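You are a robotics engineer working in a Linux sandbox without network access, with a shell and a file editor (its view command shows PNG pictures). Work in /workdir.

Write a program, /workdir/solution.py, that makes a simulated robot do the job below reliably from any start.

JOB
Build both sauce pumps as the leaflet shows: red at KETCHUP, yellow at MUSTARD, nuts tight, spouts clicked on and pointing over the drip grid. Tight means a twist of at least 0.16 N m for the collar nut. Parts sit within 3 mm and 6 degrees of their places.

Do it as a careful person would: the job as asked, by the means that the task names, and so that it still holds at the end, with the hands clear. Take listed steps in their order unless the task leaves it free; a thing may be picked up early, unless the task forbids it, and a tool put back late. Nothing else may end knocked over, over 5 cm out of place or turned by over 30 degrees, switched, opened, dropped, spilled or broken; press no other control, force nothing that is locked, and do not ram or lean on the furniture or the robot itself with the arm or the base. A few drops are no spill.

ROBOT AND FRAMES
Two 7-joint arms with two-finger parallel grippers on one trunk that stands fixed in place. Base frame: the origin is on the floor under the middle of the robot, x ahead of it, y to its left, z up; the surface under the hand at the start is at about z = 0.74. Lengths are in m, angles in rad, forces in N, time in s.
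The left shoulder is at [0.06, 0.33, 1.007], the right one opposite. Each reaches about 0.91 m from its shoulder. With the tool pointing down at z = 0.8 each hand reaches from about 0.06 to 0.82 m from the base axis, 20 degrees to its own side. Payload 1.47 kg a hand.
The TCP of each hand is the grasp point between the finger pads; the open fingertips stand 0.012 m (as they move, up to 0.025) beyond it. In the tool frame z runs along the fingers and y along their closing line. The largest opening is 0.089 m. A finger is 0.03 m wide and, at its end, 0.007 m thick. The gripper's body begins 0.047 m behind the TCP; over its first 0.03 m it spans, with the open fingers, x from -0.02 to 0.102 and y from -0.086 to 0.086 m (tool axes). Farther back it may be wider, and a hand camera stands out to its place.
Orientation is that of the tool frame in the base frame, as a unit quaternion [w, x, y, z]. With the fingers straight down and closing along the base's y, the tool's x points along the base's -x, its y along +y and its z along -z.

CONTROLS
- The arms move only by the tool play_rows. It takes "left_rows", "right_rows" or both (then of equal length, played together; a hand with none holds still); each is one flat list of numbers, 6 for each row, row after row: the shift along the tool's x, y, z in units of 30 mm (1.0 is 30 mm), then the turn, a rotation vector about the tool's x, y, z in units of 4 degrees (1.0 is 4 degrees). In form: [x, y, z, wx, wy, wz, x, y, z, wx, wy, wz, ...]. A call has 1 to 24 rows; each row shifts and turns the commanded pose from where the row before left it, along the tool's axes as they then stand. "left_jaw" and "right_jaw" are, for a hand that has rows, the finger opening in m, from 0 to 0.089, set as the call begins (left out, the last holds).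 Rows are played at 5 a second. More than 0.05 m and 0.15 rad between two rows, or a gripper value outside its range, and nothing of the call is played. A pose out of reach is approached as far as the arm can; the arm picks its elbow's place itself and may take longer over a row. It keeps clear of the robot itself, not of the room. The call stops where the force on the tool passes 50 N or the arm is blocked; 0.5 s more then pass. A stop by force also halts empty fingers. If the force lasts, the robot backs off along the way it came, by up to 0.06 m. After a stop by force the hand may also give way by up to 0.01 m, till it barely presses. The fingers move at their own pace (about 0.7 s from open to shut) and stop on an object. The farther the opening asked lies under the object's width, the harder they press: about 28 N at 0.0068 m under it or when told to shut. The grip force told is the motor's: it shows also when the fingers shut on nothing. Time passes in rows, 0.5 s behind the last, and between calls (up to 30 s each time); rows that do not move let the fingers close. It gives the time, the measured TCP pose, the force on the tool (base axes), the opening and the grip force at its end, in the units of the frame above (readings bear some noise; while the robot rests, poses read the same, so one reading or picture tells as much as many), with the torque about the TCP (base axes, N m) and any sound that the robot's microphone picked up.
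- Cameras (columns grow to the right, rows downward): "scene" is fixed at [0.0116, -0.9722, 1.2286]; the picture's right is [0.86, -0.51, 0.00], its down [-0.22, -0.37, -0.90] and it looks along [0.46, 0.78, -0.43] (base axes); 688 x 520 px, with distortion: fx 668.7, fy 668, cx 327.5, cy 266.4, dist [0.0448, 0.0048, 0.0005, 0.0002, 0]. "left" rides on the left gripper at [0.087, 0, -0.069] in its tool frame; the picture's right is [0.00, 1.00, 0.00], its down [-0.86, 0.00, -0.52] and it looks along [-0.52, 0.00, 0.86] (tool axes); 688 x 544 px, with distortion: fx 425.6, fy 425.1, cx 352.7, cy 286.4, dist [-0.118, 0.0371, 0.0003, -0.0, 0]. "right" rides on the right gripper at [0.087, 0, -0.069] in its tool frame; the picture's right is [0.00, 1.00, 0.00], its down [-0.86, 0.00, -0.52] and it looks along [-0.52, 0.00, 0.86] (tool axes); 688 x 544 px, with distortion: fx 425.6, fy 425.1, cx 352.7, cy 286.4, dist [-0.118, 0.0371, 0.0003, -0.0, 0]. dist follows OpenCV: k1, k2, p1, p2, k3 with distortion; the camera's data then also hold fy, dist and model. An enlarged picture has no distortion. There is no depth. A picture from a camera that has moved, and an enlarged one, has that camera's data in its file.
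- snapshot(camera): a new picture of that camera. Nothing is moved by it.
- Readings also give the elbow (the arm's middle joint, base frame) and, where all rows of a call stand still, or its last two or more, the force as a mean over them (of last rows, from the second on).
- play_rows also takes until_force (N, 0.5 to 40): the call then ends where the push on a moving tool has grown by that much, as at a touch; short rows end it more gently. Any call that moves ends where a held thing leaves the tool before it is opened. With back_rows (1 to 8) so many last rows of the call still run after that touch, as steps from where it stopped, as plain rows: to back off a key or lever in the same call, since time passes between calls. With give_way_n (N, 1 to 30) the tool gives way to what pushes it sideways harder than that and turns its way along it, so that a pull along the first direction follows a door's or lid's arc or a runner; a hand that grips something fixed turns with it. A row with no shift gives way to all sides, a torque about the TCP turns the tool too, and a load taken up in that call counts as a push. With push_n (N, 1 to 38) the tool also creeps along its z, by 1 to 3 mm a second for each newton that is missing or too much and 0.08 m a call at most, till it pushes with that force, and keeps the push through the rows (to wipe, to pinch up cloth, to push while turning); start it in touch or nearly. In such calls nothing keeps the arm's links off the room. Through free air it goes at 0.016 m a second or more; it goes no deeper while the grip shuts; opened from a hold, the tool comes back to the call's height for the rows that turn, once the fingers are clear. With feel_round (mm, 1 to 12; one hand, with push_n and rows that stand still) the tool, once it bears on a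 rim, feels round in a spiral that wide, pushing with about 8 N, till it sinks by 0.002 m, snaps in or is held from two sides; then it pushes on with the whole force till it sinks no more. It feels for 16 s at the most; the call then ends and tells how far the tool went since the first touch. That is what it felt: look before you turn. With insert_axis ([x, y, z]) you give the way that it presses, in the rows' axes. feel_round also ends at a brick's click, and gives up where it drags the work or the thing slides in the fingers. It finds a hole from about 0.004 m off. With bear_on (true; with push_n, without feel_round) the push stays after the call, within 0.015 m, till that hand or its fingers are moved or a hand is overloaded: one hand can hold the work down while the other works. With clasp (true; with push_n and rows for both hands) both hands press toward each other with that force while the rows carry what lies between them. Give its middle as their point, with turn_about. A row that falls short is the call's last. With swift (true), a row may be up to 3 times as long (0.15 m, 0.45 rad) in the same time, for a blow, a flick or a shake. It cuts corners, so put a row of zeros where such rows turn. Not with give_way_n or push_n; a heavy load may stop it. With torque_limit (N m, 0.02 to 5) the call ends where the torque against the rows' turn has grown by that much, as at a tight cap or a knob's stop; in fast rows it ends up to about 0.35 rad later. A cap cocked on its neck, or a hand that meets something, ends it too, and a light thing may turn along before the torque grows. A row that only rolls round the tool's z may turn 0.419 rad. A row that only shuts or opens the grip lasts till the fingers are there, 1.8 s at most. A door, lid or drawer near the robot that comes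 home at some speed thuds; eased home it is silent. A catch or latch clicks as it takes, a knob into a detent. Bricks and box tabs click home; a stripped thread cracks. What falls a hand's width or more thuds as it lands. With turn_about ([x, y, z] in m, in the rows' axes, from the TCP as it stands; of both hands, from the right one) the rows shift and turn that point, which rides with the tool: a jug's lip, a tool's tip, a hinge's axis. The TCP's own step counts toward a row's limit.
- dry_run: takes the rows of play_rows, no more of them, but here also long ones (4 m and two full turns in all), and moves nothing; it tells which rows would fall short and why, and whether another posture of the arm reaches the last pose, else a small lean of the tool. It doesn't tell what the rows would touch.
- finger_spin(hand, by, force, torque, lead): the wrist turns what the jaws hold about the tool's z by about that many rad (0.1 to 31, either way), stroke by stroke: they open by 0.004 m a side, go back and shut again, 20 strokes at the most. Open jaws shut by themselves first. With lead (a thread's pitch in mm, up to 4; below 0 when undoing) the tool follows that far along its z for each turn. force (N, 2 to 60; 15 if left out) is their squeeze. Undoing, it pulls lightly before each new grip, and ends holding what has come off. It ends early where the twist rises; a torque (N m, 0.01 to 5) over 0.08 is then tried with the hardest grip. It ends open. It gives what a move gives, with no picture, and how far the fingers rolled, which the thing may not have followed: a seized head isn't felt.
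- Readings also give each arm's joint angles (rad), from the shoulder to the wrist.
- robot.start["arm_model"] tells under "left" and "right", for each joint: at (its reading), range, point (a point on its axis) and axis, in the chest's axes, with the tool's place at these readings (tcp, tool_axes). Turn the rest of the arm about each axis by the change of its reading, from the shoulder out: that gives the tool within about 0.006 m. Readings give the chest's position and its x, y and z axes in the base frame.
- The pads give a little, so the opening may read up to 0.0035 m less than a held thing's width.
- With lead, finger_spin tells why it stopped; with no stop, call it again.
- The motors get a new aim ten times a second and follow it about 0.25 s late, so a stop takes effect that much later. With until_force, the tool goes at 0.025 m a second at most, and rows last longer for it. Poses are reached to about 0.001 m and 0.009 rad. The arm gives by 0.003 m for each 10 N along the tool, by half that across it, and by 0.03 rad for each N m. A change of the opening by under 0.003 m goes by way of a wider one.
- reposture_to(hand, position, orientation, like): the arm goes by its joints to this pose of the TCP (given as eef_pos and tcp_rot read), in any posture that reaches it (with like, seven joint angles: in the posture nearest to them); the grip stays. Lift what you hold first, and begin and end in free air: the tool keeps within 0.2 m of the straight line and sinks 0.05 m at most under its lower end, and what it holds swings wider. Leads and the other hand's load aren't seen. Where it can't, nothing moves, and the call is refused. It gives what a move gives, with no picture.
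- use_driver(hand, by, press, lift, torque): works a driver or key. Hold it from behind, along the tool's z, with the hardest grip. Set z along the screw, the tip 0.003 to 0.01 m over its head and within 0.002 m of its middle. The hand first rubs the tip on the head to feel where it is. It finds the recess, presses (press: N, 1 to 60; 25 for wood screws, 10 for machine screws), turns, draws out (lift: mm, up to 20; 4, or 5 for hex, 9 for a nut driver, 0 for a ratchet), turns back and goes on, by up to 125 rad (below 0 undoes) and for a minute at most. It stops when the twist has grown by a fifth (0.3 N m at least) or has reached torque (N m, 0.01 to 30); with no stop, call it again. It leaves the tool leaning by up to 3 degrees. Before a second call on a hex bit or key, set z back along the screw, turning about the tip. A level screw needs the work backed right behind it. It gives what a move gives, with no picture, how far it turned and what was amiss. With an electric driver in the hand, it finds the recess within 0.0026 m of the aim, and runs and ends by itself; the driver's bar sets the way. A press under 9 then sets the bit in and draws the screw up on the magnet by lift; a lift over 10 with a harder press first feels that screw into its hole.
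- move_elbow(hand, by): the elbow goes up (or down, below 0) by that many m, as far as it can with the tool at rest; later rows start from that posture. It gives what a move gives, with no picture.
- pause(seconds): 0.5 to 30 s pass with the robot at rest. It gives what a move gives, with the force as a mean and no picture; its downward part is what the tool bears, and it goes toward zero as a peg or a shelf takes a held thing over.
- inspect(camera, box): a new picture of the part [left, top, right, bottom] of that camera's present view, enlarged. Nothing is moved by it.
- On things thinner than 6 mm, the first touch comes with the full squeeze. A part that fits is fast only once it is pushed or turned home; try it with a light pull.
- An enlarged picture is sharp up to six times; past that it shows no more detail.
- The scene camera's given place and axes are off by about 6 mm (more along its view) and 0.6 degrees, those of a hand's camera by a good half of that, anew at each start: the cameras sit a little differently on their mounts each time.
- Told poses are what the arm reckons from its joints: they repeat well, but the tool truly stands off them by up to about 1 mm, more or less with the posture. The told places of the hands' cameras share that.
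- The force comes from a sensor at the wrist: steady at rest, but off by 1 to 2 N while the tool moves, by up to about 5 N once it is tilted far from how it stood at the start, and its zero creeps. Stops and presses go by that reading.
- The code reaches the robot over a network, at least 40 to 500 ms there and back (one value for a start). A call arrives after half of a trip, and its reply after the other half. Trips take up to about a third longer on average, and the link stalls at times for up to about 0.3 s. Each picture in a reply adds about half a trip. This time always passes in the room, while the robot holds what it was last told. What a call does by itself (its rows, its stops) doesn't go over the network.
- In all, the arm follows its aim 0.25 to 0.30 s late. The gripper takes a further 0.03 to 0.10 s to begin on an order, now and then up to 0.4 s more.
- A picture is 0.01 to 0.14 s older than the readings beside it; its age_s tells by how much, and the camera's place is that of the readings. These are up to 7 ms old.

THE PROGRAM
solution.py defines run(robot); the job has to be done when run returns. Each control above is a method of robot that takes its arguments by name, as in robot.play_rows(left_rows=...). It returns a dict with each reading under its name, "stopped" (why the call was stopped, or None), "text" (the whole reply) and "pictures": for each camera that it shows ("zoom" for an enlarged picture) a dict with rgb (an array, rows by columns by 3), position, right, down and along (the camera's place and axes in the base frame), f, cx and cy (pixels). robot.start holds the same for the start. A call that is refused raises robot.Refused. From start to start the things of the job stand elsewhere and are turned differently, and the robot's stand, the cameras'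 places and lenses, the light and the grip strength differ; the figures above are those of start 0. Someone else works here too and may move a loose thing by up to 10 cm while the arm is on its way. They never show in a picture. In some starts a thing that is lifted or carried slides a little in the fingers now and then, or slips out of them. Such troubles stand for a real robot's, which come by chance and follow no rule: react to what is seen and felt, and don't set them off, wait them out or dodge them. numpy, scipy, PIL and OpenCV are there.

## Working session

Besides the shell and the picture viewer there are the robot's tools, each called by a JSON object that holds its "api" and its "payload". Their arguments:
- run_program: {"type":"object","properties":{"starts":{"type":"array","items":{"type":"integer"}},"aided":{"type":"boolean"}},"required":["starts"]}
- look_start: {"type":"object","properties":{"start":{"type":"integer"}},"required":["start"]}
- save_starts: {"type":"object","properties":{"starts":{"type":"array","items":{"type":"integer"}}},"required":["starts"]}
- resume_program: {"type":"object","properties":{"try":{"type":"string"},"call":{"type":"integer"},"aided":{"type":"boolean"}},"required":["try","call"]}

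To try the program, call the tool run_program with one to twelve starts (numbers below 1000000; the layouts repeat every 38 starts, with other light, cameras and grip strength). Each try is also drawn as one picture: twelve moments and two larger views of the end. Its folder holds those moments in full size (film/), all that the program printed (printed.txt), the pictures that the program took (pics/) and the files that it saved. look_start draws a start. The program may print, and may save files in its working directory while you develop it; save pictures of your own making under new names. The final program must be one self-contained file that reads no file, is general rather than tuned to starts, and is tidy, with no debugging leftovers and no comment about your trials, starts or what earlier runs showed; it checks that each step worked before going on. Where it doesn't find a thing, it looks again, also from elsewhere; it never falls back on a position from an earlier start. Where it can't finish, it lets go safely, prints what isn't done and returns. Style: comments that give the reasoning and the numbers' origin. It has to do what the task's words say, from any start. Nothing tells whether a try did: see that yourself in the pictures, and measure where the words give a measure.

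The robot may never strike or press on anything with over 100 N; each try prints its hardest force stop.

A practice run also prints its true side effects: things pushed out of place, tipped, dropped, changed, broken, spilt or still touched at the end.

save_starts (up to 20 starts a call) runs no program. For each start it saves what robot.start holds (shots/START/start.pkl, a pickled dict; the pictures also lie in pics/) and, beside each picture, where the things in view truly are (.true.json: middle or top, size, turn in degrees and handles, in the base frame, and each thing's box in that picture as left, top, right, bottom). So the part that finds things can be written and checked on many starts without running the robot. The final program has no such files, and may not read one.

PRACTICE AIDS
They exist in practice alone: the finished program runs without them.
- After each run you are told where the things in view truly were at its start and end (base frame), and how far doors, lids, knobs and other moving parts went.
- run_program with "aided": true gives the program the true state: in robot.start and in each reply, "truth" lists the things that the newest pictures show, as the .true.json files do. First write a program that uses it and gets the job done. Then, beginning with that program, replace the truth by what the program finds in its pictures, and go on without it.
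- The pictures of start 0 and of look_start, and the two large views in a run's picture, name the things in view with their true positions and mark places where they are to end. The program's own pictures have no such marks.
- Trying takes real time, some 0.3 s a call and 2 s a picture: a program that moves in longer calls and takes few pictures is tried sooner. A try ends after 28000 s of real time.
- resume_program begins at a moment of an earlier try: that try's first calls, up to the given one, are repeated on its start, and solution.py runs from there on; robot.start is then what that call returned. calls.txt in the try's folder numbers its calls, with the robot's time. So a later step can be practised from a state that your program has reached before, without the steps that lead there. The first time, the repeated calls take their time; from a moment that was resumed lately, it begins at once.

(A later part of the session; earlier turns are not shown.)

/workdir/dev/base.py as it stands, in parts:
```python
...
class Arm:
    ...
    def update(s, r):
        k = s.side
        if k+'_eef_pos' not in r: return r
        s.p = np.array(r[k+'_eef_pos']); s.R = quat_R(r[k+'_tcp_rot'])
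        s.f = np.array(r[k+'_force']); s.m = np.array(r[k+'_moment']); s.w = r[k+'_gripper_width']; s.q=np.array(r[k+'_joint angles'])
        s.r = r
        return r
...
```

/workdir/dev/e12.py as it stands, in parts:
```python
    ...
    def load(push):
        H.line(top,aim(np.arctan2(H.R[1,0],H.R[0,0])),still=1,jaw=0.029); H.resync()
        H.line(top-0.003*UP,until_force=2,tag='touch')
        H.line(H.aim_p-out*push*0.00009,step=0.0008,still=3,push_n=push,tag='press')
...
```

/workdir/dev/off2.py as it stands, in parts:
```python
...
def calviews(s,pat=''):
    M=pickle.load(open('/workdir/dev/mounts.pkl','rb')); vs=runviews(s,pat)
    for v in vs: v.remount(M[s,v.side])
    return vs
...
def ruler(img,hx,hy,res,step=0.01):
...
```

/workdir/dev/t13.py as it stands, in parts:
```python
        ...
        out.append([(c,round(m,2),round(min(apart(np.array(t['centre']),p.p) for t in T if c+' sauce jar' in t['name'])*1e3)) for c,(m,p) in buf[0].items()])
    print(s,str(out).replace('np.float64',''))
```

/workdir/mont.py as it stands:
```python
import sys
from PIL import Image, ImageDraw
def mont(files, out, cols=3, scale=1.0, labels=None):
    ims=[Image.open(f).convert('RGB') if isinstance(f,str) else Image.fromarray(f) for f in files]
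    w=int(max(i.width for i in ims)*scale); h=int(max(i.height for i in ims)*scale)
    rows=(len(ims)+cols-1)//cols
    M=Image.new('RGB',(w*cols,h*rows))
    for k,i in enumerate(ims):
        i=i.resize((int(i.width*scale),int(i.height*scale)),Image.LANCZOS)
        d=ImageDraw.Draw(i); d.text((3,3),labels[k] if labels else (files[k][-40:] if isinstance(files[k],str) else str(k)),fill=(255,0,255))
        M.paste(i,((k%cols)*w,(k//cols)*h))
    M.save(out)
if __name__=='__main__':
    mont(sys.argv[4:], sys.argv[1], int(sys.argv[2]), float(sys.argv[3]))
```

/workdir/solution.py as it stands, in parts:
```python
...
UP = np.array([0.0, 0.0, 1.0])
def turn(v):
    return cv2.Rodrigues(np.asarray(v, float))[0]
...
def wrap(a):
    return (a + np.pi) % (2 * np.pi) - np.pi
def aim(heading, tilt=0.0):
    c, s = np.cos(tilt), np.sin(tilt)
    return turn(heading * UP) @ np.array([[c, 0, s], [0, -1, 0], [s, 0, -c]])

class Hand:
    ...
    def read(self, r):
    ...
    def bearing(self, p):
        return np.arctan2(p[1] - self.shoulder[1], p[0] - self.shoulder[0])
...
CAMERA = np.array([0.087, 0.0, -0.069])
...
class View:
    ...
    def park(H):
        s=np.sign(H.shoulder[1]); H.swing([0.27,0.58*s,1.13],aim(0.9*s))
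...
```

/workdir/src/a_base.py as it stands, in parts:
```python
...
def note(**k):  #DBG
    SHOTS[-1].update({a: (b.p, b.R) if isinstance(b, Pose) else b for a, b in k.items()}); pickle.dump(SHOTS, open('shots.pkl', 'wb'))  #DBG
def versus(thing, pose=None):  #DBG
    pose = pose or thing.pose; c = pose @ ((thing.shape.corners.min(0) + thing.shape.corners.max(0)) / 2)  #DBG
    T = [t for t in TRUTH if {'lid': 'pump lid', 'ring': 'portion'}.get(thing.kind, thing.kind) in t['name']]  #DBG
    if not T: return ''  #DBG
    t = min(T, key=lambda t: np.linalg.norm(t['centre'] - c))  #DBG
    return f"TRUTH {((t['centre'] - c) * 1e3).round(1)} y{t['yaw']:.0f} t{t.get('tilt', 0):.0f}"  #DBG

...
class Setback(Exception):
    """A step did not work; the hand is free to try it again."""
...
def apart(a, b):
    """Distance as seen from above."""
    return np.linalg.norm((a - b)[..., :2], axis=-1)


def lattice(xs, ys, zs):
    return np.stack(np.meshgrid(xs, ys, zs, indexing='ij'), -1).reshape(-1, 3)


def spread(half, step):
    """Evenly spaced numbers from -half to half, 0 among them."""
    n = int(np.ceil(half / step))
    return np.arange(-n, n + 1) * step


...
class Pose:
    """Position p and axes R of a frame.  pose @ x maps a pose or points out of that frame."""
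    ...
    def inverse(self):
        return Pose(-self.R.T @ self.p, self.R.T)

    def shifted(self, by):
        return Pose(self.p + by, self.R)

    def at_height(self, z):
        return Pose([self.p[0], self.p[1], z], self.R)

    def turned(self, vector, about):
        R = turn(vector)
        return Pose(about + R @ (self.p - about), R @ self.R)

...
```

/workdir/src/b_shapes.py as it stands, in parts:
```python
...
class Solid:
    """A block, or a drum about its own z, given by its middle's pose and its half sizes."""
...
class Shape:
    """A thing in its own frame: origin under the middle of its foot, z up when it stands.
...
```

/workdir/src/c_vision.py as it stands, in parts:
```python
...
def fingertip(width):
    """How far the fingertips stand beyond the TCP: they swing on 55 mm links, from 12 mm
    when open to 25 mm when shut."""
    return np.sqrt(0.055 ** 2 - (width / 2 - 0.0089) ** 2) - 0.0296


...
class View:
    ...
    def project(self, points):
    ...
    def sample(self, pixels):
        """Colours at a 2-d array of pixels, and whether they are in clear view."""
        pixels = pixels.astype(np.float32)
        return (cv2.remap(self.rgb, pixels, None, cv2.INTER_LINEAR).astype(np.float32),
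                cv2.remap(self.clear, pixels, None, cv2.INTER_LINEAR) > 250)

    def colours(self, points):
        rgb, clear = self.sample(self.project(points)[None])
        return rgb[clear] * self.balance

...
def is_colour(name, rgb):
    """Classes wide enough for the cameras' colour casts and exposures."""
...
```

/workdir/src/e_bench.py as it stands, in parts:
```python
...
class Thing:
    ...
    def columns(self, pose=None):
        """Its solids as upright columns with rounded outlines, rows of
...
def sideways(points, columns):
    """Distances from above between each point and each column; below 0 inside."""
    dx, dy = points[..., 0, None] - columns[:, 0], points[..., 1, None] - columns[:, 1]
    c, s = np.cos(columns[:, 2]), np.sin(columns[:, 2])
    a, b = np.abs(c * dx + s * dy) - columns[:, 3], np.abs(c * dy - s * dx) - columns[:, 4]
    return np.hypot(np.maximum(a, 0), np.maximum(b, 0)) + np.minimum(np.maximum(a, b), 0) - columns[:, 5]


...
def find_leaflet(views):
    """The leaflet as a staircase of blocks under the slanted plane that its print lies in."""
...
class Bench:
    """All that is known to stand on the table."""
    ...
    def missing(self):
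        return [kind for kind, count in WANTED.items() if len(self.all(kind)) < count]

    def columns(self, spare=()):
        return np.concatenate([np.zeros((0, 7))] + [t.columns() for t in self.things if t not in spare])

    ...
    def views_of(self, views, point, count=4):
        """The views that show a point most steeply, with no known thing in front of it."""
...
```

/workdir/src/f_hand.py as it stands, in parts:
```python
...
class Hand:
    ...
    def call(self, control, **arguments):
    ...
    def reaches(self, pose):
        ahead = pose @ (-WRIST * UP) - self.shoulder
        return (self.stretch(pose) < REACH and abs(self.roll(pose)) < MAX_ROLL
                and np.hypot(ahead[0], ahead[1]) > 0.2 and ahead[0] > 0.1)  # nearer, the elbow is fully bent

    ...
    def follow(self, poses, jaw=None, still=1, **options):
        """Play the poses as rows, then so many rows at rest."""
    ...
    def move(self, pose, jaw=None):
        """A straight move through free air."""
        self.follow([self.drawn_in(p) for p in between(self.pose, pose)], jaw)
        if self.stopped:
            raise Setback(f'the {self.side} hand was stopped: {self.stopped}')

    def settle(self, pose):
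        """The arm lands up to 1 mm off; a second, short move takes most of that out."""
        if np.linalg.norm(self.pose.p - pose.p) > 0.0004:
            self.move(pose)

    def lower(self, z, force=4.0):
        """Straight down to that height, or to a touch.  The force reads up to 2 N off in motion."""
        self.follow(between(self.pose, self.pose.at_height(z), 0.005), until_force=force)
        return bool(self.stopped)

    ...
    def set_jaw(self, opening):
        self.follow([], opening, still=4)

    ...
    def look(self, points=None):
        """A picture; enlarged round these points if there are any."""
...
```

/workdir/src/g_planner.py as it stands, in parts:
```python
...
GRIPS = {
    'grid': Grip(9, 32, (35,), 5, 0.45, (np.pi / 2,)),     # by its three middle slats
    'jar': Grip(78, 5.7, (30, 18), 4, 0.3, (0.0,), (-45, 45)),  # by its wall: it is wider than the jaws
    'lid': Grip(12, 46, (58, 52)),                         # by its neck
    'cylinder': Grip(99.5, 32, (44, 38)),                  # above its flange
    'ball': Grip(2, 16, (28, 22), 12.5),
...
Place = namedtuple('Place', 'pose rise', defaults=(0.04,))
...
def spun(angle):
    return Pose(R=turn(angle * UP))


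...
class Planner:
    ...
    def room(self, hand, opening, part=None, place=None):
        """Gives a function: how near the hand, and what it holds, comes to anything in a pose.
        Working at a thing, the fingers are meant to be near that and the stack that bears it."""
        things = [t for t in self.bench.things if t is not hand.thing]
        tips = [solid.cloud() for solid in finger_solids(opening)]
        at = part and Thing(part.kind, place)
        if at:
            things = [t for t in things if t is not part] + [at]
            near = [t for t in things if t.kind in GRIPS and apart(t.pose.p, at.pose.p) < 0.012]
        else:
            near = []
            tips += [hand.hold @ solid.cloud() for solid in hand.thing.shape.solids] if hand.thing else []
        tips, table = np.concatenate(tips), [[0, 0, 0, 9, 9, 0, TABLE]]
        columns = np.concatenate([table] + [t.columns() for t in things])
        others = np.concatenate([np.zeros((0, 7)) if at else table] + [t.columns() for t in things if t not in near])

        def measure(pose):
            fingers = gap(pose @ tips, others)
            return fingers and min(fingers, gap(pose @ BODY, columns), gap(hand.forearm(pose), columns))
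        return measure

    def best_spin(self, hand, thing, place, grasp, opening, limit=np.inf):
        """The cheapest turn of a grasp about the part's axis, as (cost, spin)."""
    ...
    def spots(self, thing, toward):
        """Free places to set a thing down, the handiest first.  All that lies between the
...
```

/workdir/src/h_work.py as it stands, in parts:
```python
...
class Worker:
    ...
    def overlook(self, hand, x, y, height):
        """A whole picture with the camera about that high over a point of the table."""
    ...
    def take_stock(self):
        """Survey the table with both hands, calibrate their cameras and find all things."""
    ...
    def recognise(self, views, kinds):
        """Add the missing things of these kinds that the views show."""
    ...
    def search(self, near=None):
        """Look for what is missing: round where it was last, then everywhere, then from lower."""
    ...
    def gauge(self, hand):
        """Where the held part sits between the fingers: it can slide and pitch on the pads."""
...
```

```bash
cd /workdir; sed -i 's/things = \[t for t in self.bench.things if t is not hand.thing\]/things = self.bench.things/' src/g_planner.py
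cat > src/i_job.py <<'E'


# ---------------------------------------------------------------- the job

# The leaflet's steps in their order.  on: what the part is centred on.  Then the height of its
# foot over the table where it can first touch, where the fingers let go, and where it rests.
# Ball and spring are let go at the cylinder's mouth, which is narrower than a finger.
Step = namedtuple('Step', 'on entry release rest')
STEPS = {
    'grid': Step('stand', 66, 8, 8),
    'jar': Step('stand', 66, 8, 8),
    'lid': Step('jar', 108, 101, 101),
    'cylinder': Step('lid', 123, 31, 31),
    'ball': Step('cylinder', 143, 143.5, 35),
    'spring': Step('cylinder', 143, 110.5, 36.5),
    'plunger': Step('cylinder', 143, 92, 92),
    'nut': Step('plunger', 192, 143.5, 135),
    'ring': Step('plunger', 192, 148.5, 148.5),
    'spout': Step('plunger', 192, 180, 180),
}
NUT_HOME = TABLE + 0.1295  # the nut's foot once it is screwed down
TIGHT = 0.18               # N m; the task's 0.16 and the wrist sensor's noise


class Pump:
    def __init__(self, colour, x):
        self.colour, self.x = colour, x  # its well's place along the stand
        self.parts = {}


class Job(Worker):
    def __init__(self, robot):
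        super().__init__(robot)
        self.pumps, self.done, self.last_seen = [], [], None

    @property
    def stand(self):
        return self.bench.all('stand')[0]

    def read_labels(self, views):
        """KETCHUP is printed on red and MUSTARD on yellow, on the wall in front of each well."""
        stand, votes = self.stand.pose, 0
        for look_again in (False, True):
            if look_again:
                front = stand @ [0, -0.2, 0]
                views = self.overlook(min(self.hands, key=lambda h: apart(h.shoulder, front)), *front[:2], 0.35)
            for side in (-1, 1):
                label = stand @ (lattice(side * WELL_X + spread(36, 4), [-31], [37, 46, 55]) * MM)
                for view in self.bench.views_of(views, label.mean(0) - 0.004 * stand.R[:, 1]):
                    rgb = view.colours(label)
                    votes += side * (is_colour('red', rgb).sum() - is_colour('yellow', rgb).sum())
            log('labels', votes)  #DBG
            if abs(votes) > 30:
                self.pumps = [Pump('red', np.sign(votes) * WELL_X), Pump('yellow', -np.sign(votes) * WELL_X)]
                return
        raise Setback('the labels on the stand could not be read')

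    def seat(self, kind, pump, height):
        """A part's pose at that height over its seat: on what it goes into, as last measured."""
        stand, base = self.stand.pose, pump.parts.get(STEPS[kind].on)
        point = stand @ (np.array([0, RECESS_Y, 0] if kind == 'grid' else [pump.x, WELL_Y, 0]) * MM)
        R = stand.R @ turn(-np.pi / 2 * UP) if kind == 'spout' else stand.R
        return Pose(base.pose @ (base.shape.height * UP) if base else point, R).at_height(TABLE + height * MM)

    def goal(self, kind, pump):
        step = STEPS[kind]
        return Place(self.seat(kind, pump, step.release), (step.entry - step.release + 10) * MM)

    def loose(self, kind, colour=None):
        return [t for t in self.bench.all(kind) if not t.pump and t.colour in (None, colour or t.colour)]

    # Taking and setting down.

    def pick(self, thing, route):
        hand, grip = route.hand, GRIPS[thing.kind]
        if not self.measure(hand, thing, (thing.pose @ spun(route.first_spin) @ route.grasp).R):
            self.forget(thing)
            raise Setback(f'the {thing} is not where it was seen')
        pose = thing.pose @ spun(route.first_spin) @ route.grasp
        above = pose.shifted((thing.shape.height - grip.tips * MM + 0.01) * UP)
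        self.go(hand, above, route.opening)
        hand.settle(above)
        if hand.lower(pose.p[2]):
            hand.move(above)
            raise Setback(f'the fingers met something at the {thing}')
        hand.settle(pose)
        hand.set_jaw(0.0)
        if abs(hand.width - grip.width * MM) > 0.003:
            hand.set_jaw(route.opening)
            hand.move(above)
            raise Setback(f'the fingers did not close on the {thing}')
        # The fingers centre the part along their closing line; along the pads it stays put.
        hand.hold = hand.pose.inverse() @ thing.pose @ spun(route.first_spin)
        hand.hold.p[1] = route.grasp.inverse().p[1]
        hand.thing = thing
        self.bench.things.remove(thing)
        self.gauge(hand)  #DBG
        hand.move(hand.pose.shifted(0.035 * UP))  # clear of the trays' rims and holders

    def let_go(self, hand, opening):
        thing, hand.thing = hand.thing, None
        thing.pose = hand.pose @ hand.hold
        self.bench.things.append(thing)
        hand.set_jaw(opening)
        hand.move(hand.pose.shifted((thing.shape.height - GRIPS[thing.kind].tips * MM + 0.012) * UP))

    def forget(self, thing):
        self.bench.things.remove(thing)
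        self.last_seen = thing.pose.p

    def refresh_hold(self, hand):
        hold, share = self.gauge(hand)
        moved = np.abs((hold @ hand.thing.shape.corners) - (hand.hold @ hand.thing.shape.corners)).max()
        if share > 0.4 and moved > 0.0015:
            hand.hold = hold

    def set_down(self, hand, pose, opening):
        """Stand the held part at a free place."""
        thing = hand.thing
        self.go(hand, pose.shifted(0.035 * UP) @ hand.hold.inverse())
        self.refresh_hold(hand)
        goal = pose @ hand.hold.inverse()
        hand.move(goal.shifted(0.02 * UP))
        hand.lower(goal.p[2] - 0.0015, 3.0)
        self.let_go(hand, opening)
        thing.pose = pose

    def relay(self, thing, end, lean):
        """Move a part to where a hand can take it in a way that suits its seat."""
        plan = self.planner.relay(thing, end, lean)
        if not plan:
            raise Setback(f'no hand can get at the {thing}')
        _, spot, route = plan
        log(f'RELAY {thing}', thing.pose, '->', spot.pose, route.hand.side, route.grasp, round(plan[0], 2))  #DBG
        self.pick(thing, route)
        self.set_down(route.hand, spot.pose @ spun(route.last_spin), route.opening)

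    # Building.

    def insert(self, pump, route):
        """Lower the held part onto its seat, feeling round for the way in if it catches."""
        hand, kind = route.hand, route.hand.thing.kind
        step, spin = STEPS[kind], spun(route.last_spin)
        base = pump.parts.get(step.on, self.stand)
        for _ in range(3):
            seat = self.seat(kind, pump, step.entry) @ spin
            if not self.measure(hand, base, (seat @ route.grasp).R, seat.p if kind != 'grid' else seat.at_height(0.755).p):
                raise Setback(f'the {base} is not where it was seen')
            self.refresh_hold(hand)
            goal = self.goal(kind, pump)
            home = goal.pose @ spin @ hand.hold.inverse()
            above = home.shifted(goal.rise * UP)
            self.go(hand, above)
            hand.settle(above)
            log('  above', hand.pose @ hand.hold, versus(hand.thing, hand.pose @ hand.hold))  #DBG
            if self.press_home(hand, home.p[2]):
                return
            hand.move(above)
        raise Setback(f'the {hand.thing} does not go in')

    def press_home(self, hand, z):
        kind = hand.thing.kind
        beyond = {'ball': 0.0, 'spring': 0.0, 'nut': 0.008, 'spout': 0.006}.get(kind, 0.0015)
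        for _ in range(3):
            hand.lower(z - beyond)
            if hand.pose.p[2] > z + 0.002 or (kind == 'spout' and 'snap' not in hand.text):
                hand.follow([], still=2, push_n=6, feel_round=3, insert_axis=(hand.pose.R.T @ -UP).tolist())
            log(f'  depth left {(hand.pose.p[2] - z) * 1e3:.1f}')  #DBG
            if hand.pose.p[2] < z + 0.002:
                return True
        return False

    def check_seat(self, hand, thing, pump):
        """Whether a picture shows the part where it belongs."""
        seat = self.seat(thing.kind, pump, STEPS[thing.kind].rest)
        if thing.kind in ('ball', 'spring'):
            thing.pose = seat
            mouth = self.seat(thing.kind, pump, 143).p
            R = aim(hand.bearing(mouth), CAMERA_TILT)
            self.go(hand, Pose(mouth + 0.17 * UP - R @ CAMERA, R))
            view = hand.look(mouth + lattice([-0.02, 0.02], [-0.02, 0.02], [0]))
            log(f'  bore c{view.number}', versus(thing)); note(kind=thing.kind, pose=seat, what='bore')  #DBG
            return True
        thing.pose = Pose(thing.pose.p, turn(thing.pose.yaw * UP)).at_height(seat.p[2])
        seen = self.measure(hand, thing, hand.pose.R)
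        log('  seat', seen, ((thing.pose.p - seat.p) * 1e3).round(1), round(np.degrees(wrap(thing.pose.yaw - seat.yaw)), 1))  #DBG
        return seen

    def choose(self, kind, pump):
        """The loose part that is the handiest for this pump, and its route if there is a direct one."""
        others = [p for p in self.pumps if p is not pump and kind not in p.parts and kind != 'grid']
        options = []
        for thing in self.loose(kind, pump.colour):
            route = self.planner.route(thing, Place(thing.pose), self.goal(kind, pump), GRIPS[kind].lean)
            cost = route.cost if route else 5.0
            for other in others if not thing.colour else ():  # mind what that leaves for the other pump
                rival = self.planner.route(thing, Place(thing.pose), self.goal(kind, other), GRIPS[kind].lean)
                cost -= rival.cost if rival else 5.0
            options.append((cost, thing, route))
        if not options:
            raise Setback(f'no {kind} was found')
        return min(options, key=lambda option: option[0])[1:]

    def fit_part(self, kind, pump):
        thing, route = self.choose(kind, pump)
        if not route:
            self.relay(thing, self.goal(kind, pump), GRIPS[kind].lean)
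            return
        log(f'ROUTE {thing}', thing.pose, route.hand.side, route.grasp, f'cost {route.cost:.2f} opening {route.opening}')  #DBG
        self.pick(thing, route)
        self.insert(pump, route)
        self.let_go(route.hand, route.opening)
        if not self.check_seat(route.hand, thing, pump):
            self.forget(thing)
            raise Setback(f'the {thing} is not on its seat')
        thing.pump, pump.parts[kind] = pump, thing

    # The collar nut.  The cylinder is not keyed to the lid and turns along unless it is pressed
    # down, and the nut slides in a grip from 20 N on.  So the fingertips turn it from on top.

    def strokes(self, nut):
        """A hand, and the longest clockwise run of poses in which its fingertips stand on the nut."""
        top = nut.pose @ (nut.shape.height * UP)
        for tilt in (0.0, 0.1, 0.2, 0.3, 0.45):
            for hand in sorted(self.hands, key=lambda h: apart(h.shoulder, top)):
                room, runs = self.planner.room(hand, 0.029, nut, nut.pose), [[]]
                for heading in hand.bearing(top) + np.arange(1.7, -1.7, -0.14):
                    R = aim(heading, tilt)
                    pose = Pose(top - R @ [-0.015 * (tilt > 0), 0, fingertip(0.029)], R)
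                    if hand.reaches(pose.shifted(0.01 * UP)) and room(pose) > 0.005:
                        runs[-1].append(pose)
                    else:
                        runs.append([])
                if max(map(len, runs)) > 10:
                    return hand, max(runs, key=len)
        raise Setback('no hand has room to turn the nut')

    def twist(self, hand, start, angles, pushes):
        """One stroke under a push.  Gives the nut's height at its end and the twist then felt."""
        hand.settle(start)
        idle_force, idle_moment = hand.force, hand.moment
        if not hand.lower(start.p[2] - 0.015, 3.0):
            raise Setback('the fingertips did not find the nut')
        for push in pushes:
            # A push bends the arm outward; give way by its 1.3 N/mm so as not to shove the stand.
            sideways_force = (hand.force - idle_force) * [1, 1, 0]
            hand.follow([hand.pose.shifted(np.clip(sideways_force / 1300, -0.004, 0.004))], still=2, push_n=push)
        tips = np.array([-0.015 * (hand.pose.R[2, 0] > 0.05), 0, fingertip(hand.width)])
        axis = hand.pose @ tips
        hand.follow([hand.pose.turned(-a * UP, axis) for a in angles], still=0, push_n=pushes[-1])
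        axis = hand.pose @ tips
        felt = (hand.moment - idle_moment + np.cross(hand.pose.p - axis, hand.force - idle_force))[2]
        for _ in range(2):  # the first move only takes the load off
            hand.move(hand.pose.at_height(start.p[2]).shifted(np.clip((hand.force - idle_force) * [0, 0, 0.0002], 0, 0.01)))
        log(f'  stroke foot {axis[2] - 0.019:.4f} twist {felt:.3f}', axis, [(t['name'][-3:], t['centre'], t['yaw']) for t in TRUTH if apart(np.array(t['centre']), axis) < 0.02 and t['name'][-3:] in ('nut', 'der', 'lid')])  #DBG
        return axis[2] - SHAPES['nut'].height, felt

    def tighten(self, pump):
        nut = pump.parts['nut']
        hand, poses = self.strokes(nut)
        start, foot, sweep = poses[0], nut.pose.p[2], 0.14 * (len(poses) - 1)
        log('NUT', hand.side, start, sweep)  #DBG
        self.go(hand, start.shifted(0.055 * UP), 0.029)  # over the plunger's rod
        hand.move(start.shifted(0.012 * UP))
        axis, pressed = nut.pose.p, 0
        for _ in range(int(45 / sweep)):  # it is down after three turns; allow for seven
            hover = start.shifted((foot - nut.pose.p[2] + 0.005) * UP)
            back = (hover.yaw - hand.pose.yaw + 0.5) % (2 * np.pi) - 0.5
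            hand.follow([hover.turned(-a * UP, axis) for a in np.linspace(back, 0, int(abs(back) / 0.13) + 2)])
            down = foot < NUT_HOME + 0.0007
            if down:
                foot, felt = self.twist(hand, hover, np.arange(1, 25) * 0.04, (12, 24, 36, 36))
                pressed += felt > TIGHT
            else:
                foot, felt = self.twist(hand, hover, np.arange(1, len(poses)) * 0.14, (12, 12))
            if pressed == 2:
                break
        hand.move(hand.pose.shifted(0.055 * UP))
        nut.pose = nut.pose.at_height(foot)
        if pressed < 2:
            raise Setback('the nut does not come tight')
        nut.pose = nut.pose.at_height(NUT_HOME)
        self.measure(hand, nut, hand.pose.R)
        log('  off the well', ((nut.pose.p - self.seat('jar', pump, 0).p) * 1e3).round(1))  #DBG
        pump.parts['tight nut'] = nut

    # Going on after a setback.

    def recover(self):
        for hand in self.hands:
            if hand.thing and hand.width < 0.5 * GRIPS[hand.thing.kind].width * MM:
                hand.thing, self.last_seen = None, hand.pose.p
                hand.move(hand.pose.shifted(0.03 * UP))
            if hand.thing:
                opening = GRIPS[hand.thing.kind].openings[-1] * MM
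                hand.thing.pose = hand.pose @ hand.hold
                for spot in self.planner.spots(hand.thing, hand.pose.p):
                    spin = self.planner.best_spin(hand, hand.thing, spot, hand.hold.inverse(), opening)[1]
                    if spin is not None:
                        self.set_down(hand, spot.pose @ spun(spin), opening)
                        break
        if self.last_seen is not None:
            near, self.last_seen = self.last_seen, None
            self.search(near)

    def achieve(self, name, pump, action, *arguments):
        """Repeat an action until the pump has that part."""
        log(f'STEP {name} {pump.colour} c{CALLS[0]} cpu {time.process_time():.0f}'); checkpoint(self)  #DBG
        for _ in range(6):
            if name in pump.parts:
                return
            try:
                self.recover()
                action(*arguments)
            except Setback as setback:
                log('SETBACK', setback)  #DBG
                print(f'{name} of the {pump.colour} pump: {setback}')
        if name not in pump.parts:
            raise Setback(f'gave up on the {name} of the {pump.colour} pump')

    def build(self):
        if not self.pumps:
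            views = self.take_stock()
            if self.bench.missing():
                self.search()
            if not self.bench.all('stand'):
                raise Setback('the stand was not found')
            self.read_labels(views)
        for kind in STEPS:
            for pump in self.pumps[:1] if kind == 'grid' else self.pumps:
                self.achieve(kind, pump, self.fit_part, kind, pump)
                if kind == 'nut':
                    self.achieve('tight nut', pump, self.tighten, pump)


def checkpoint(job):  #DBG
    plain = lambda t: dict(kind=t.kind, p=t.pose.p, R=t.pose.R, colour=t.colour, pump=t.pump and t.pump.colour, solids=[(s.pose.p, s.pose.R, s.half, s.is_round) for s in t.shape.solids] if t.kind in ('tray', 'leaflet') else None)  #DBG
    pickle.dump(dict(calls=CALLS[0], things=[plain(t) for t in job.bench.things], pumps=[(p.colour, p.x, list(p.parts)) for p in job.pumps], mounts=[h.mount for h in job.hands], parked=[h.side for h in job.parked]), open(f'state{CALLS[0]}.pkl', 'wb'))  #DBG
def restore(job, S):  #DBG
    CALLS[0] = S['calls']; job.pumps = [Pump(c, x) for c, x, _ in S['pumps']]; job.parked = [h for h in job.hands if h.side in S['parked']]  #DBG
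    for h, m in zip(job.hands, S['mounts']): h.mount = m  #DBG
    for d in S['things']:  #DBG
        t = Thing(d['kind'], Pose(d['p'], d['R']), d['colour'], d['solids'] and Shape([Solid(Pose(p, R), h, r) for p, R, h, r in d['solids']], [])); job.bench.things.append(t)  #DBG
        for p, (_, _, names) in zip(job.pumps, S['pumps']):  #DBG
            if d['pump'] == p.colour: t.pump = p; p.parts.update({n: t for n in names if n.split()[-1] == t.kind})  #DBG
RESUME = None  #DBG
def run(robot):
    if RESUME:  #DBG
        robot.start = pickle.load(open(RESUME.rsplit('/', 1)[0] + '/start.pkl', 'rb'))  #DBG
    pickle.dump(dict(robot.start), open('start.pkl', 'wb'))  #DBG
    job = Job(robot)
    if RESUME:  #DBG
        restore(job, pickle.load(open(RESUME, 'rb'))); r = job.hands[0].call('pause', seconds=0.5); job.hands[1].read(r)  #DBG
    try:
        job.build()
        print('Both pumps are built.')
    except Setback as setback:
        print(f'Not done: {setback}.')
    except Exception: log(traceback.format_exc()); raise  #DBG
    for hand in job.hands:
        job.park(hand)
    log('END', [list(p.parts) for p in job.pumps], f'cpu {time.process_time():.0f}')  #DBG
E
cat > dev/mk.sh <<'E'
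#!/bin/bash
# mk.sh [resume-state-path] | final
cd /workdir
if [ "$1" = final ]; then cat src/*.py | grep -v '#DBG$' > solution.py
else cat src/*.py > solution.py; [ -n "$1" ] && sed -i "s|^RESUME = None|RESUME = '/workdir/$1'|" solution.py; fi
python3 -m py_compile solution.py && wc -l solution.py
E
chmod +x dev/mk.sh; dev/mk.sh
cat > dev/t14.py <<'E'
# planning only, on the surveyed layouts
exec(open('/workdir/dev/off2.py').read())
class Fake:
    Refused=KeyError
    def __init__(s,S): s.start=S
for s in [int(a) for a in sys.argv[1:]]:
    log=lambda *a:None
    job=Job(Fake(pickle.load(open(f'runs/021_start{s}/start.pkl','rb'))))
    f=f'/tmp/bench{s}.pkl'
    if os.path.exists(f): job.bench.things,job.pumps=pickle.load(open(f,'rb'))
    else:
        vs=calviews(s,'survey'); job.bench.things=[find_leaflet(vs)]; job.recognise(vs,['tray',*WANTED]); job.read_labels(vs)
        pickle.dump((job.bench.things,job.pumps),open(f,'wb'))
    out=[]; t0=time.time()
    for kind in STEPS:
        for pump in job.pumps[:1] if kind=='grid' else job.pumps:
            try: thing,route=job.choose(kind,pump)
            except Setback: out.append(f'{kind}:none'); continue
            tag=''
            if not route:
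                plan=job.planner.relay(thing,job.goal(kind,pump),GRIPS[kind].lean)
                if plan:
                    thing.pose=plan[1].pose; tag=f'RELAY({plan[2].hand.side[0]}{np.arcsin(plan[2].grasp.R[2,0]):.2f},{plan[2].cost:.1f})'; route=job.planner.route(thing,Place(thing.pose),job.goal(kind,pump),GRIPS[kind].lean)
            if not route: out.append(f'{kind}:FAIL{thing.pose}')
            elif tag or route.cost>1: out.append(f'{kind}:{tag}{route.hand.side[0]}{np.arcsin(route.grasp.R[2,0]):.2f},{route.cost:.1f}')
            thing.pose=job.seat(kind,pump,STEPS[kind].rest); thing.pump=pump; pump.parts[kind]=thing
            if kind=='nut':
                try: h,P=job.strokes(thing); out.append(f'[{h.side[0]} t{P[0].R[2,0]:.1f} n{len(P)}]')
                except Setback: out.append('[NUTFAIL]')
    print(s,f'{time.time()-t0:.0f}s',job.bench.missing(),' '.join(out))
E
(python3 dev/t14.py 0 1 2 3 4 5 > /tmp/a.txt 2>&1 &) ; python3 dev/t14.py 6 7 9 10 17 18 > /tmp/b.txt 2>&1; sleep 8; cat /tmp/a.txt /tmp/b.txt
```

```text
1670 solution.py
0 4s [] [r t0.0 n25] [r t0.0 n25] ring:l-0.15,1.4
1 9s [] jar:RELAY(l0.00,0.1)r0.00,0.1 cylinder:r0.60,1.9 ball:r0.30,1.3 spring:l0.30,1.2 [r t0.0 n25] [r t0.0 n25] ring:l0.15,2.0
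2 6s [] ball:l0.15,1.8 [l t0.0 n25] [l t0.0 n25] spout:l0.00,1.5
3 45s [] ball:FAIL[753.8 8.8 740.0 y-1.8 t0.0] spring:r0.30,1.1 nut:l0.30,1.1 [r t0.0 n25] [r t0.0 n25] ring:FAIL[764.5 -49.5 740.0 y-0.0 t0.0] spout:r0.30,1.9 spout:r0.00,2.1
4 16s [] lid:l0.45,1.2 cylinder:l0.45,1.4 ball:RELAY(l0.90,3.8)r0.00,0.5 spring:r0.45,1.4 plunger:r0.45,1.3 [r t0.0 n25] [r t0.0 n25] ring:l0.60,2.3 spout:RELAY(l0.60,3.3)r0.00,0.6
5 20s [] ball:r0.15,1.7 ball:r0.00,1.3 [r t0.0 n25] [r t0.0 n25] spout:FAIL[495.7 -447.0 744.0 y89.6 t0.0]
6 7s ['ball'] cylinder:l0.30,1.1 ball:none [r t0.0 n25] nut:r-0.15,3.0 [r t0.0 n25] spout:r0.00,1.4
7 61s [] ball:FAIL[560.3 -179.8 744.0 y1.4 t0.0] [l t0.0 n25] [r t0.0 n25] ring:FAIL[398.9 185.6 744.0 y-0.0 t0.0] spout:l0.45,3.0
9 4s [] [r t0.0 n25] [r t0.0 n25]
10 5s [] [r t0.0 n25] [r t0.0 n25] ring:l0.60,3.6
17 45s ['jar'] jar:none lid:r0.30,1.2 cylinder:l0.30,1.0 cylinder:r0.30,1.1 plunger:r0.30,1.1 [r t0.0 n25] nut:r0.30,1.1 [r t0.2 n13] ring:RELAY(l0.75,2.8)r0.30,1.0 spout:FAIL[508.7 28.1 744.0 y167.6 t0.0] spout:FAIL[553.3 -396.8 744.0 y88.8 t0.0]
18 55s [] jar:RELAY(l0.00,0.0)r0.00,0.3 lid:r0.45,1.3 cylinder:RELAY(r0.90,3.5)r0.30,0.9 ball:FAIL[591.3 -403.3 744.0 y-1.7 t0.0] ball:l0.45,1.6 spring:r0.45,1.4 spring:r0.30,1.1 plunger:r0.45,1.2 [r t0.1 n11] [r t0.0 n25] spout:FAIL[544.4 127.6 744.0 y-88.1 t0.0]
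```

```bash
cd /workdir; cat > dev/t15.py <<'E'
exec(open('/workdir/dev/off2.py').read())
fs=[];labs=[]
for s,kind,xy in ((3,'ball',(754,9)),(3,'ring',(764,-49)),(5,'spout',(496,-447)),(7,'ball',(560,-180)),(7,'ring',(399,186)),(17,'spout',(509,28)),(18,'ball',(591,-403)),(18,'spout',(544,128))):
    things,pumps=pickle.load(open(f'/tmp/bench{s}.pkl','rb')); B=Bench(); B.things=things
    t=min(B.all(kind),key=lambda t:apart(t.pose.p,np.r_[xy,0]*MM))
    vs=calviews(s,'survey'); res=0.0007
    P=Pose(t.pose.p*[1,1,0],turn(-np.pi/2*UP)); xs=spread(0.13,res); G=P@np.stack(list(np.meshgrid(xs,xs[::-1]))+[np.full((len(xs),len(xs)),0.752)],-1)
    v=B.views_of(vs,t.pose@(t.shape.height*UP))[0]; im=v.sample(v.project(G))[0].astype(np.uint8)
    d=sideways(G,B.columns()); im[(np.abs(d)<res/2).any(-1)]=(255,0,255)
    C=B.columns(spare=[t]); d=sideways(t.pose.p,C); o=np.argsort(d)[:4]
    print(s,kind,[(int(d[i]*1e3),int((C[i,6]-TABLE)*1e3)) for i in o],B.all('stand')[0].pose)
    cv2.imwrite(f'/tmp/b{len(fs)}.png',im[...,::-1]); fs.append(f'/tmp/b{len(fs)}.png'); labs.append(f'{s} {kind}')
mont(fs,'v/m.png',4,1.0,labs)
E
python3 dev/t15.py; wc -l src/*
```

```text
3 ball [(42, 65), (48, 13), (66, 14), (73, 14)] [619.4 -89.9 740.0 y-90.0 t0.0]
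3 ring [(31, 53), (51, 15), (53, 65), (59, 20)] [619.4 -89.9 740.0 y-90.0 t0.0]
5 spout [(29, 15), (35, 18), (38, 101), (41, 104)] [521.5 -136.9 740.0 y13.2 t0.0]
7 ball [(6, 14), (26, 10), (47, 28), (51, 65)] [560.2 -3.9 740.0 y-99.0 t0.0]
7 ring [(11, 14), (24, 14), (57, 102), (62, 116)] [560.2 -3.9 740.0 y-99.0 t0.0]
17 spout [(26, 14), (47, 57), (68, 14), (84, 65)] [680.3 -132.3 740.0 y-0.4 t0.0]
18 ball [(13, 15), (26, 32), (33, 15), (37, 18)] [677.4 -150.2 740.0 y-168.0 t0.0]
18 spout [(58, 15), (64, 23), (66, 15), (69, 18)] [677.4 -150.2 740.0 y-168.0 t0.0]
  128 src/a_base.py
  163 src/b_shapes.py
  171 src/c_vision.py
  105 src/d_plan.py
  219 src/e_bench.py
  183 src/f_hand.py
  143 src/g_planner.py
  196 src/h_work.py
  362 src/i_job.py
 1670 total
```

View /workdir/v/m.png

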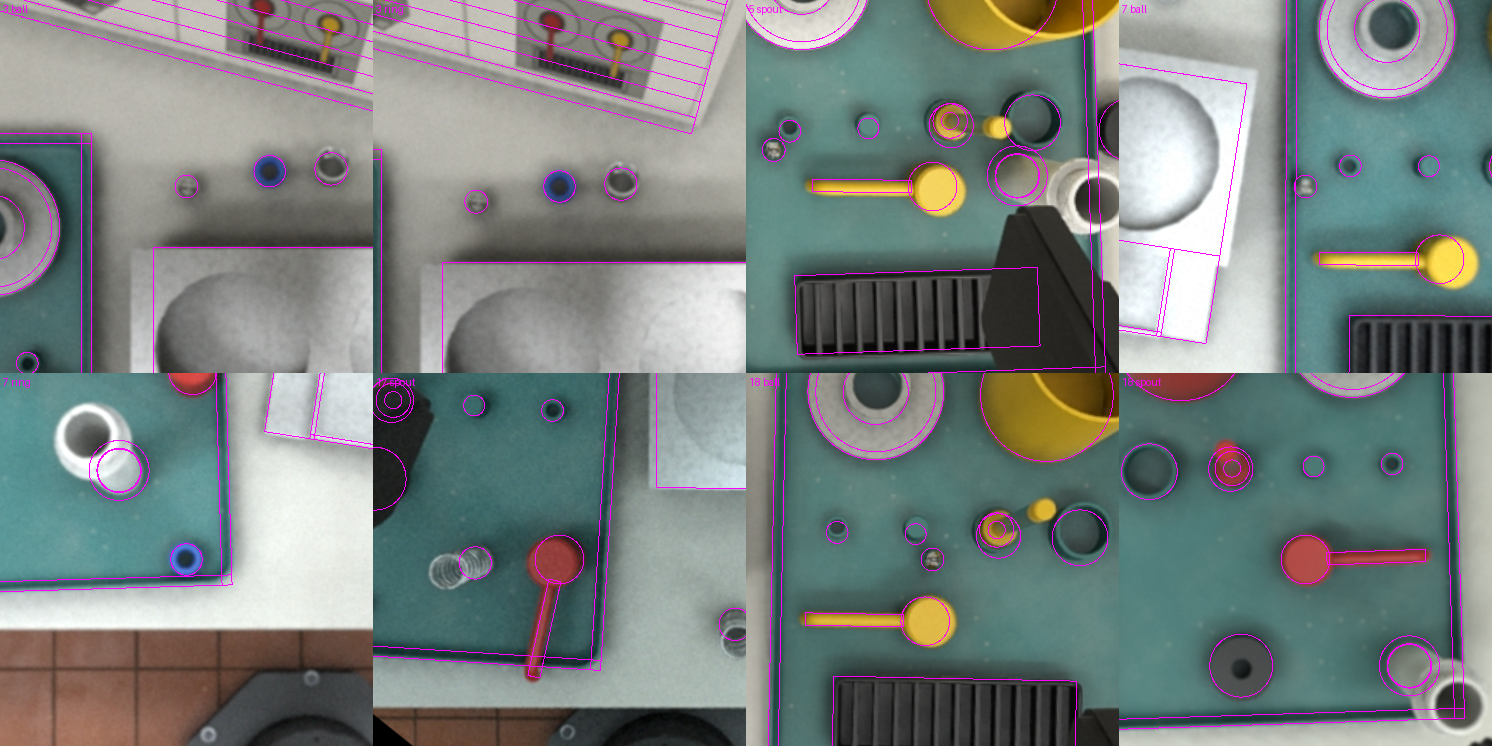

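```bash
cd /workdir; cat > dev/t16.py <<'E'
exec(open('/workdir/dev/off2.py').read())
res=0.0005; tot=0; W=1e-9
xs,ys=spread(0.145,res),spread(0.185,res)
for s in (0,1,2,3,4,5,9,10,17,18):
    things,pumps=pickle.load(open(f'/tmp/bench{s}.pkl','rb')); vs=calviews(s)
    for t in things:
        if t.kind!='tray': continue
        side=np.sign(t.shape.solids[4].pose.p[0])
        G=t.pose@np.stack(list(np.meshgrid(xs*side,ys[::-1]))+[np.full((len(ys),len(xs)),0.0135)],-1)
        for v in vs:
            rgb,ok=v.sample(v.project(G)); w=(ok*np.exp(-(apart(G,v.eye)/0.05)**2))[...,None]; tot=tot+rgb*w; W=W+w
        print(s,t.pose,side,end='; ')
im=ruler(tot/W*1.3,0.145,0.185,res)
cv2.imwrite('v/m.png',cv2.resize(im[...,::-1],None,fx=1.5,fy=1.5))
g=(tot/W)[...,1]
print(); print([(round(x*1e3,1),int(np.median(g[250:500,i]))) for i,x in enumerate(xs) if 0.119<x<0.134][::2]); print([(round(y*1e3,1),int(np.median(g[i,150:430]))) for i,y in enumerate(ys[::-1]) if -0.159>y>-0.174][::2])
E
python3 dev/t16.py | sed 's/np.float64//g; s/ 740.0//g; s/ t0.0//g'
```

```text
0 [419.3 -385.1 y-90.2] 1.0; 0 [419.8 204.6 y-89.9] -1.0; 1 [620.8 106.1 y-90.0] -1.0; 1 [604.9 -506.7 y-85.2] 1.0; 2 [519.6 -333.0 y-89.9] 1.0; 2 [519.0 256.9 y-90.1] -1.0; 3 [620.6 205.3 y-89.9] -1.0; 3 [619.9 -384.6 y-89.9] 1.0; 4 [620.6 -434.8 y-89.8] 1.0; 4 [619.6 154.8 y-90.0] -1.0; 5 [527.8 -432.4 y-88.0] 1.0; 5 [482.0 148.8 y-88.2] -1.0; 9 [519.6 -433.4 y-89.8] 1.0; 9 [504.0 152.4 y-90.8] -1.0; 10 [627.4 -421.8 y-88.8] 1.0; 10 [620.7 155.4 y-90.1] -1.0; 17 [609.5 -420.0 y-91.1] 1.0; 17 [608.9 118.4 y-93.6] -1.0; 18 [598.9 -421.4 y-91.3] 1.0; 18 [599.0 151.6 y-88.2] -1.0; 
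[((119.0), 113), ((120.0), 109), ((121.0), 103), ((122.0), 96), ((123.0), 91), ((124.0), 85), ((125.0), 81), ((126.0), 83), ((127.0), 100), ((128.0), 117), ((129.0), 109), ((130.0), 116), ((131.0), 121), ((132.0), 125), ((133.0), 131)]
[((-159.5), 99), ((-160.5), 95), ((-161.5), 90), ((-162.5), 86), ((-163.5), 82), ((-164.5), 80), ((-165.5), 76), ((-166.5), 77), ((-167.5), 92), ((-168.5), 122), ((-169.5), 139), ((-170.5), 154), ((-171.5), 162), ((-172.5), 163), ((-173.5), 164)]
```

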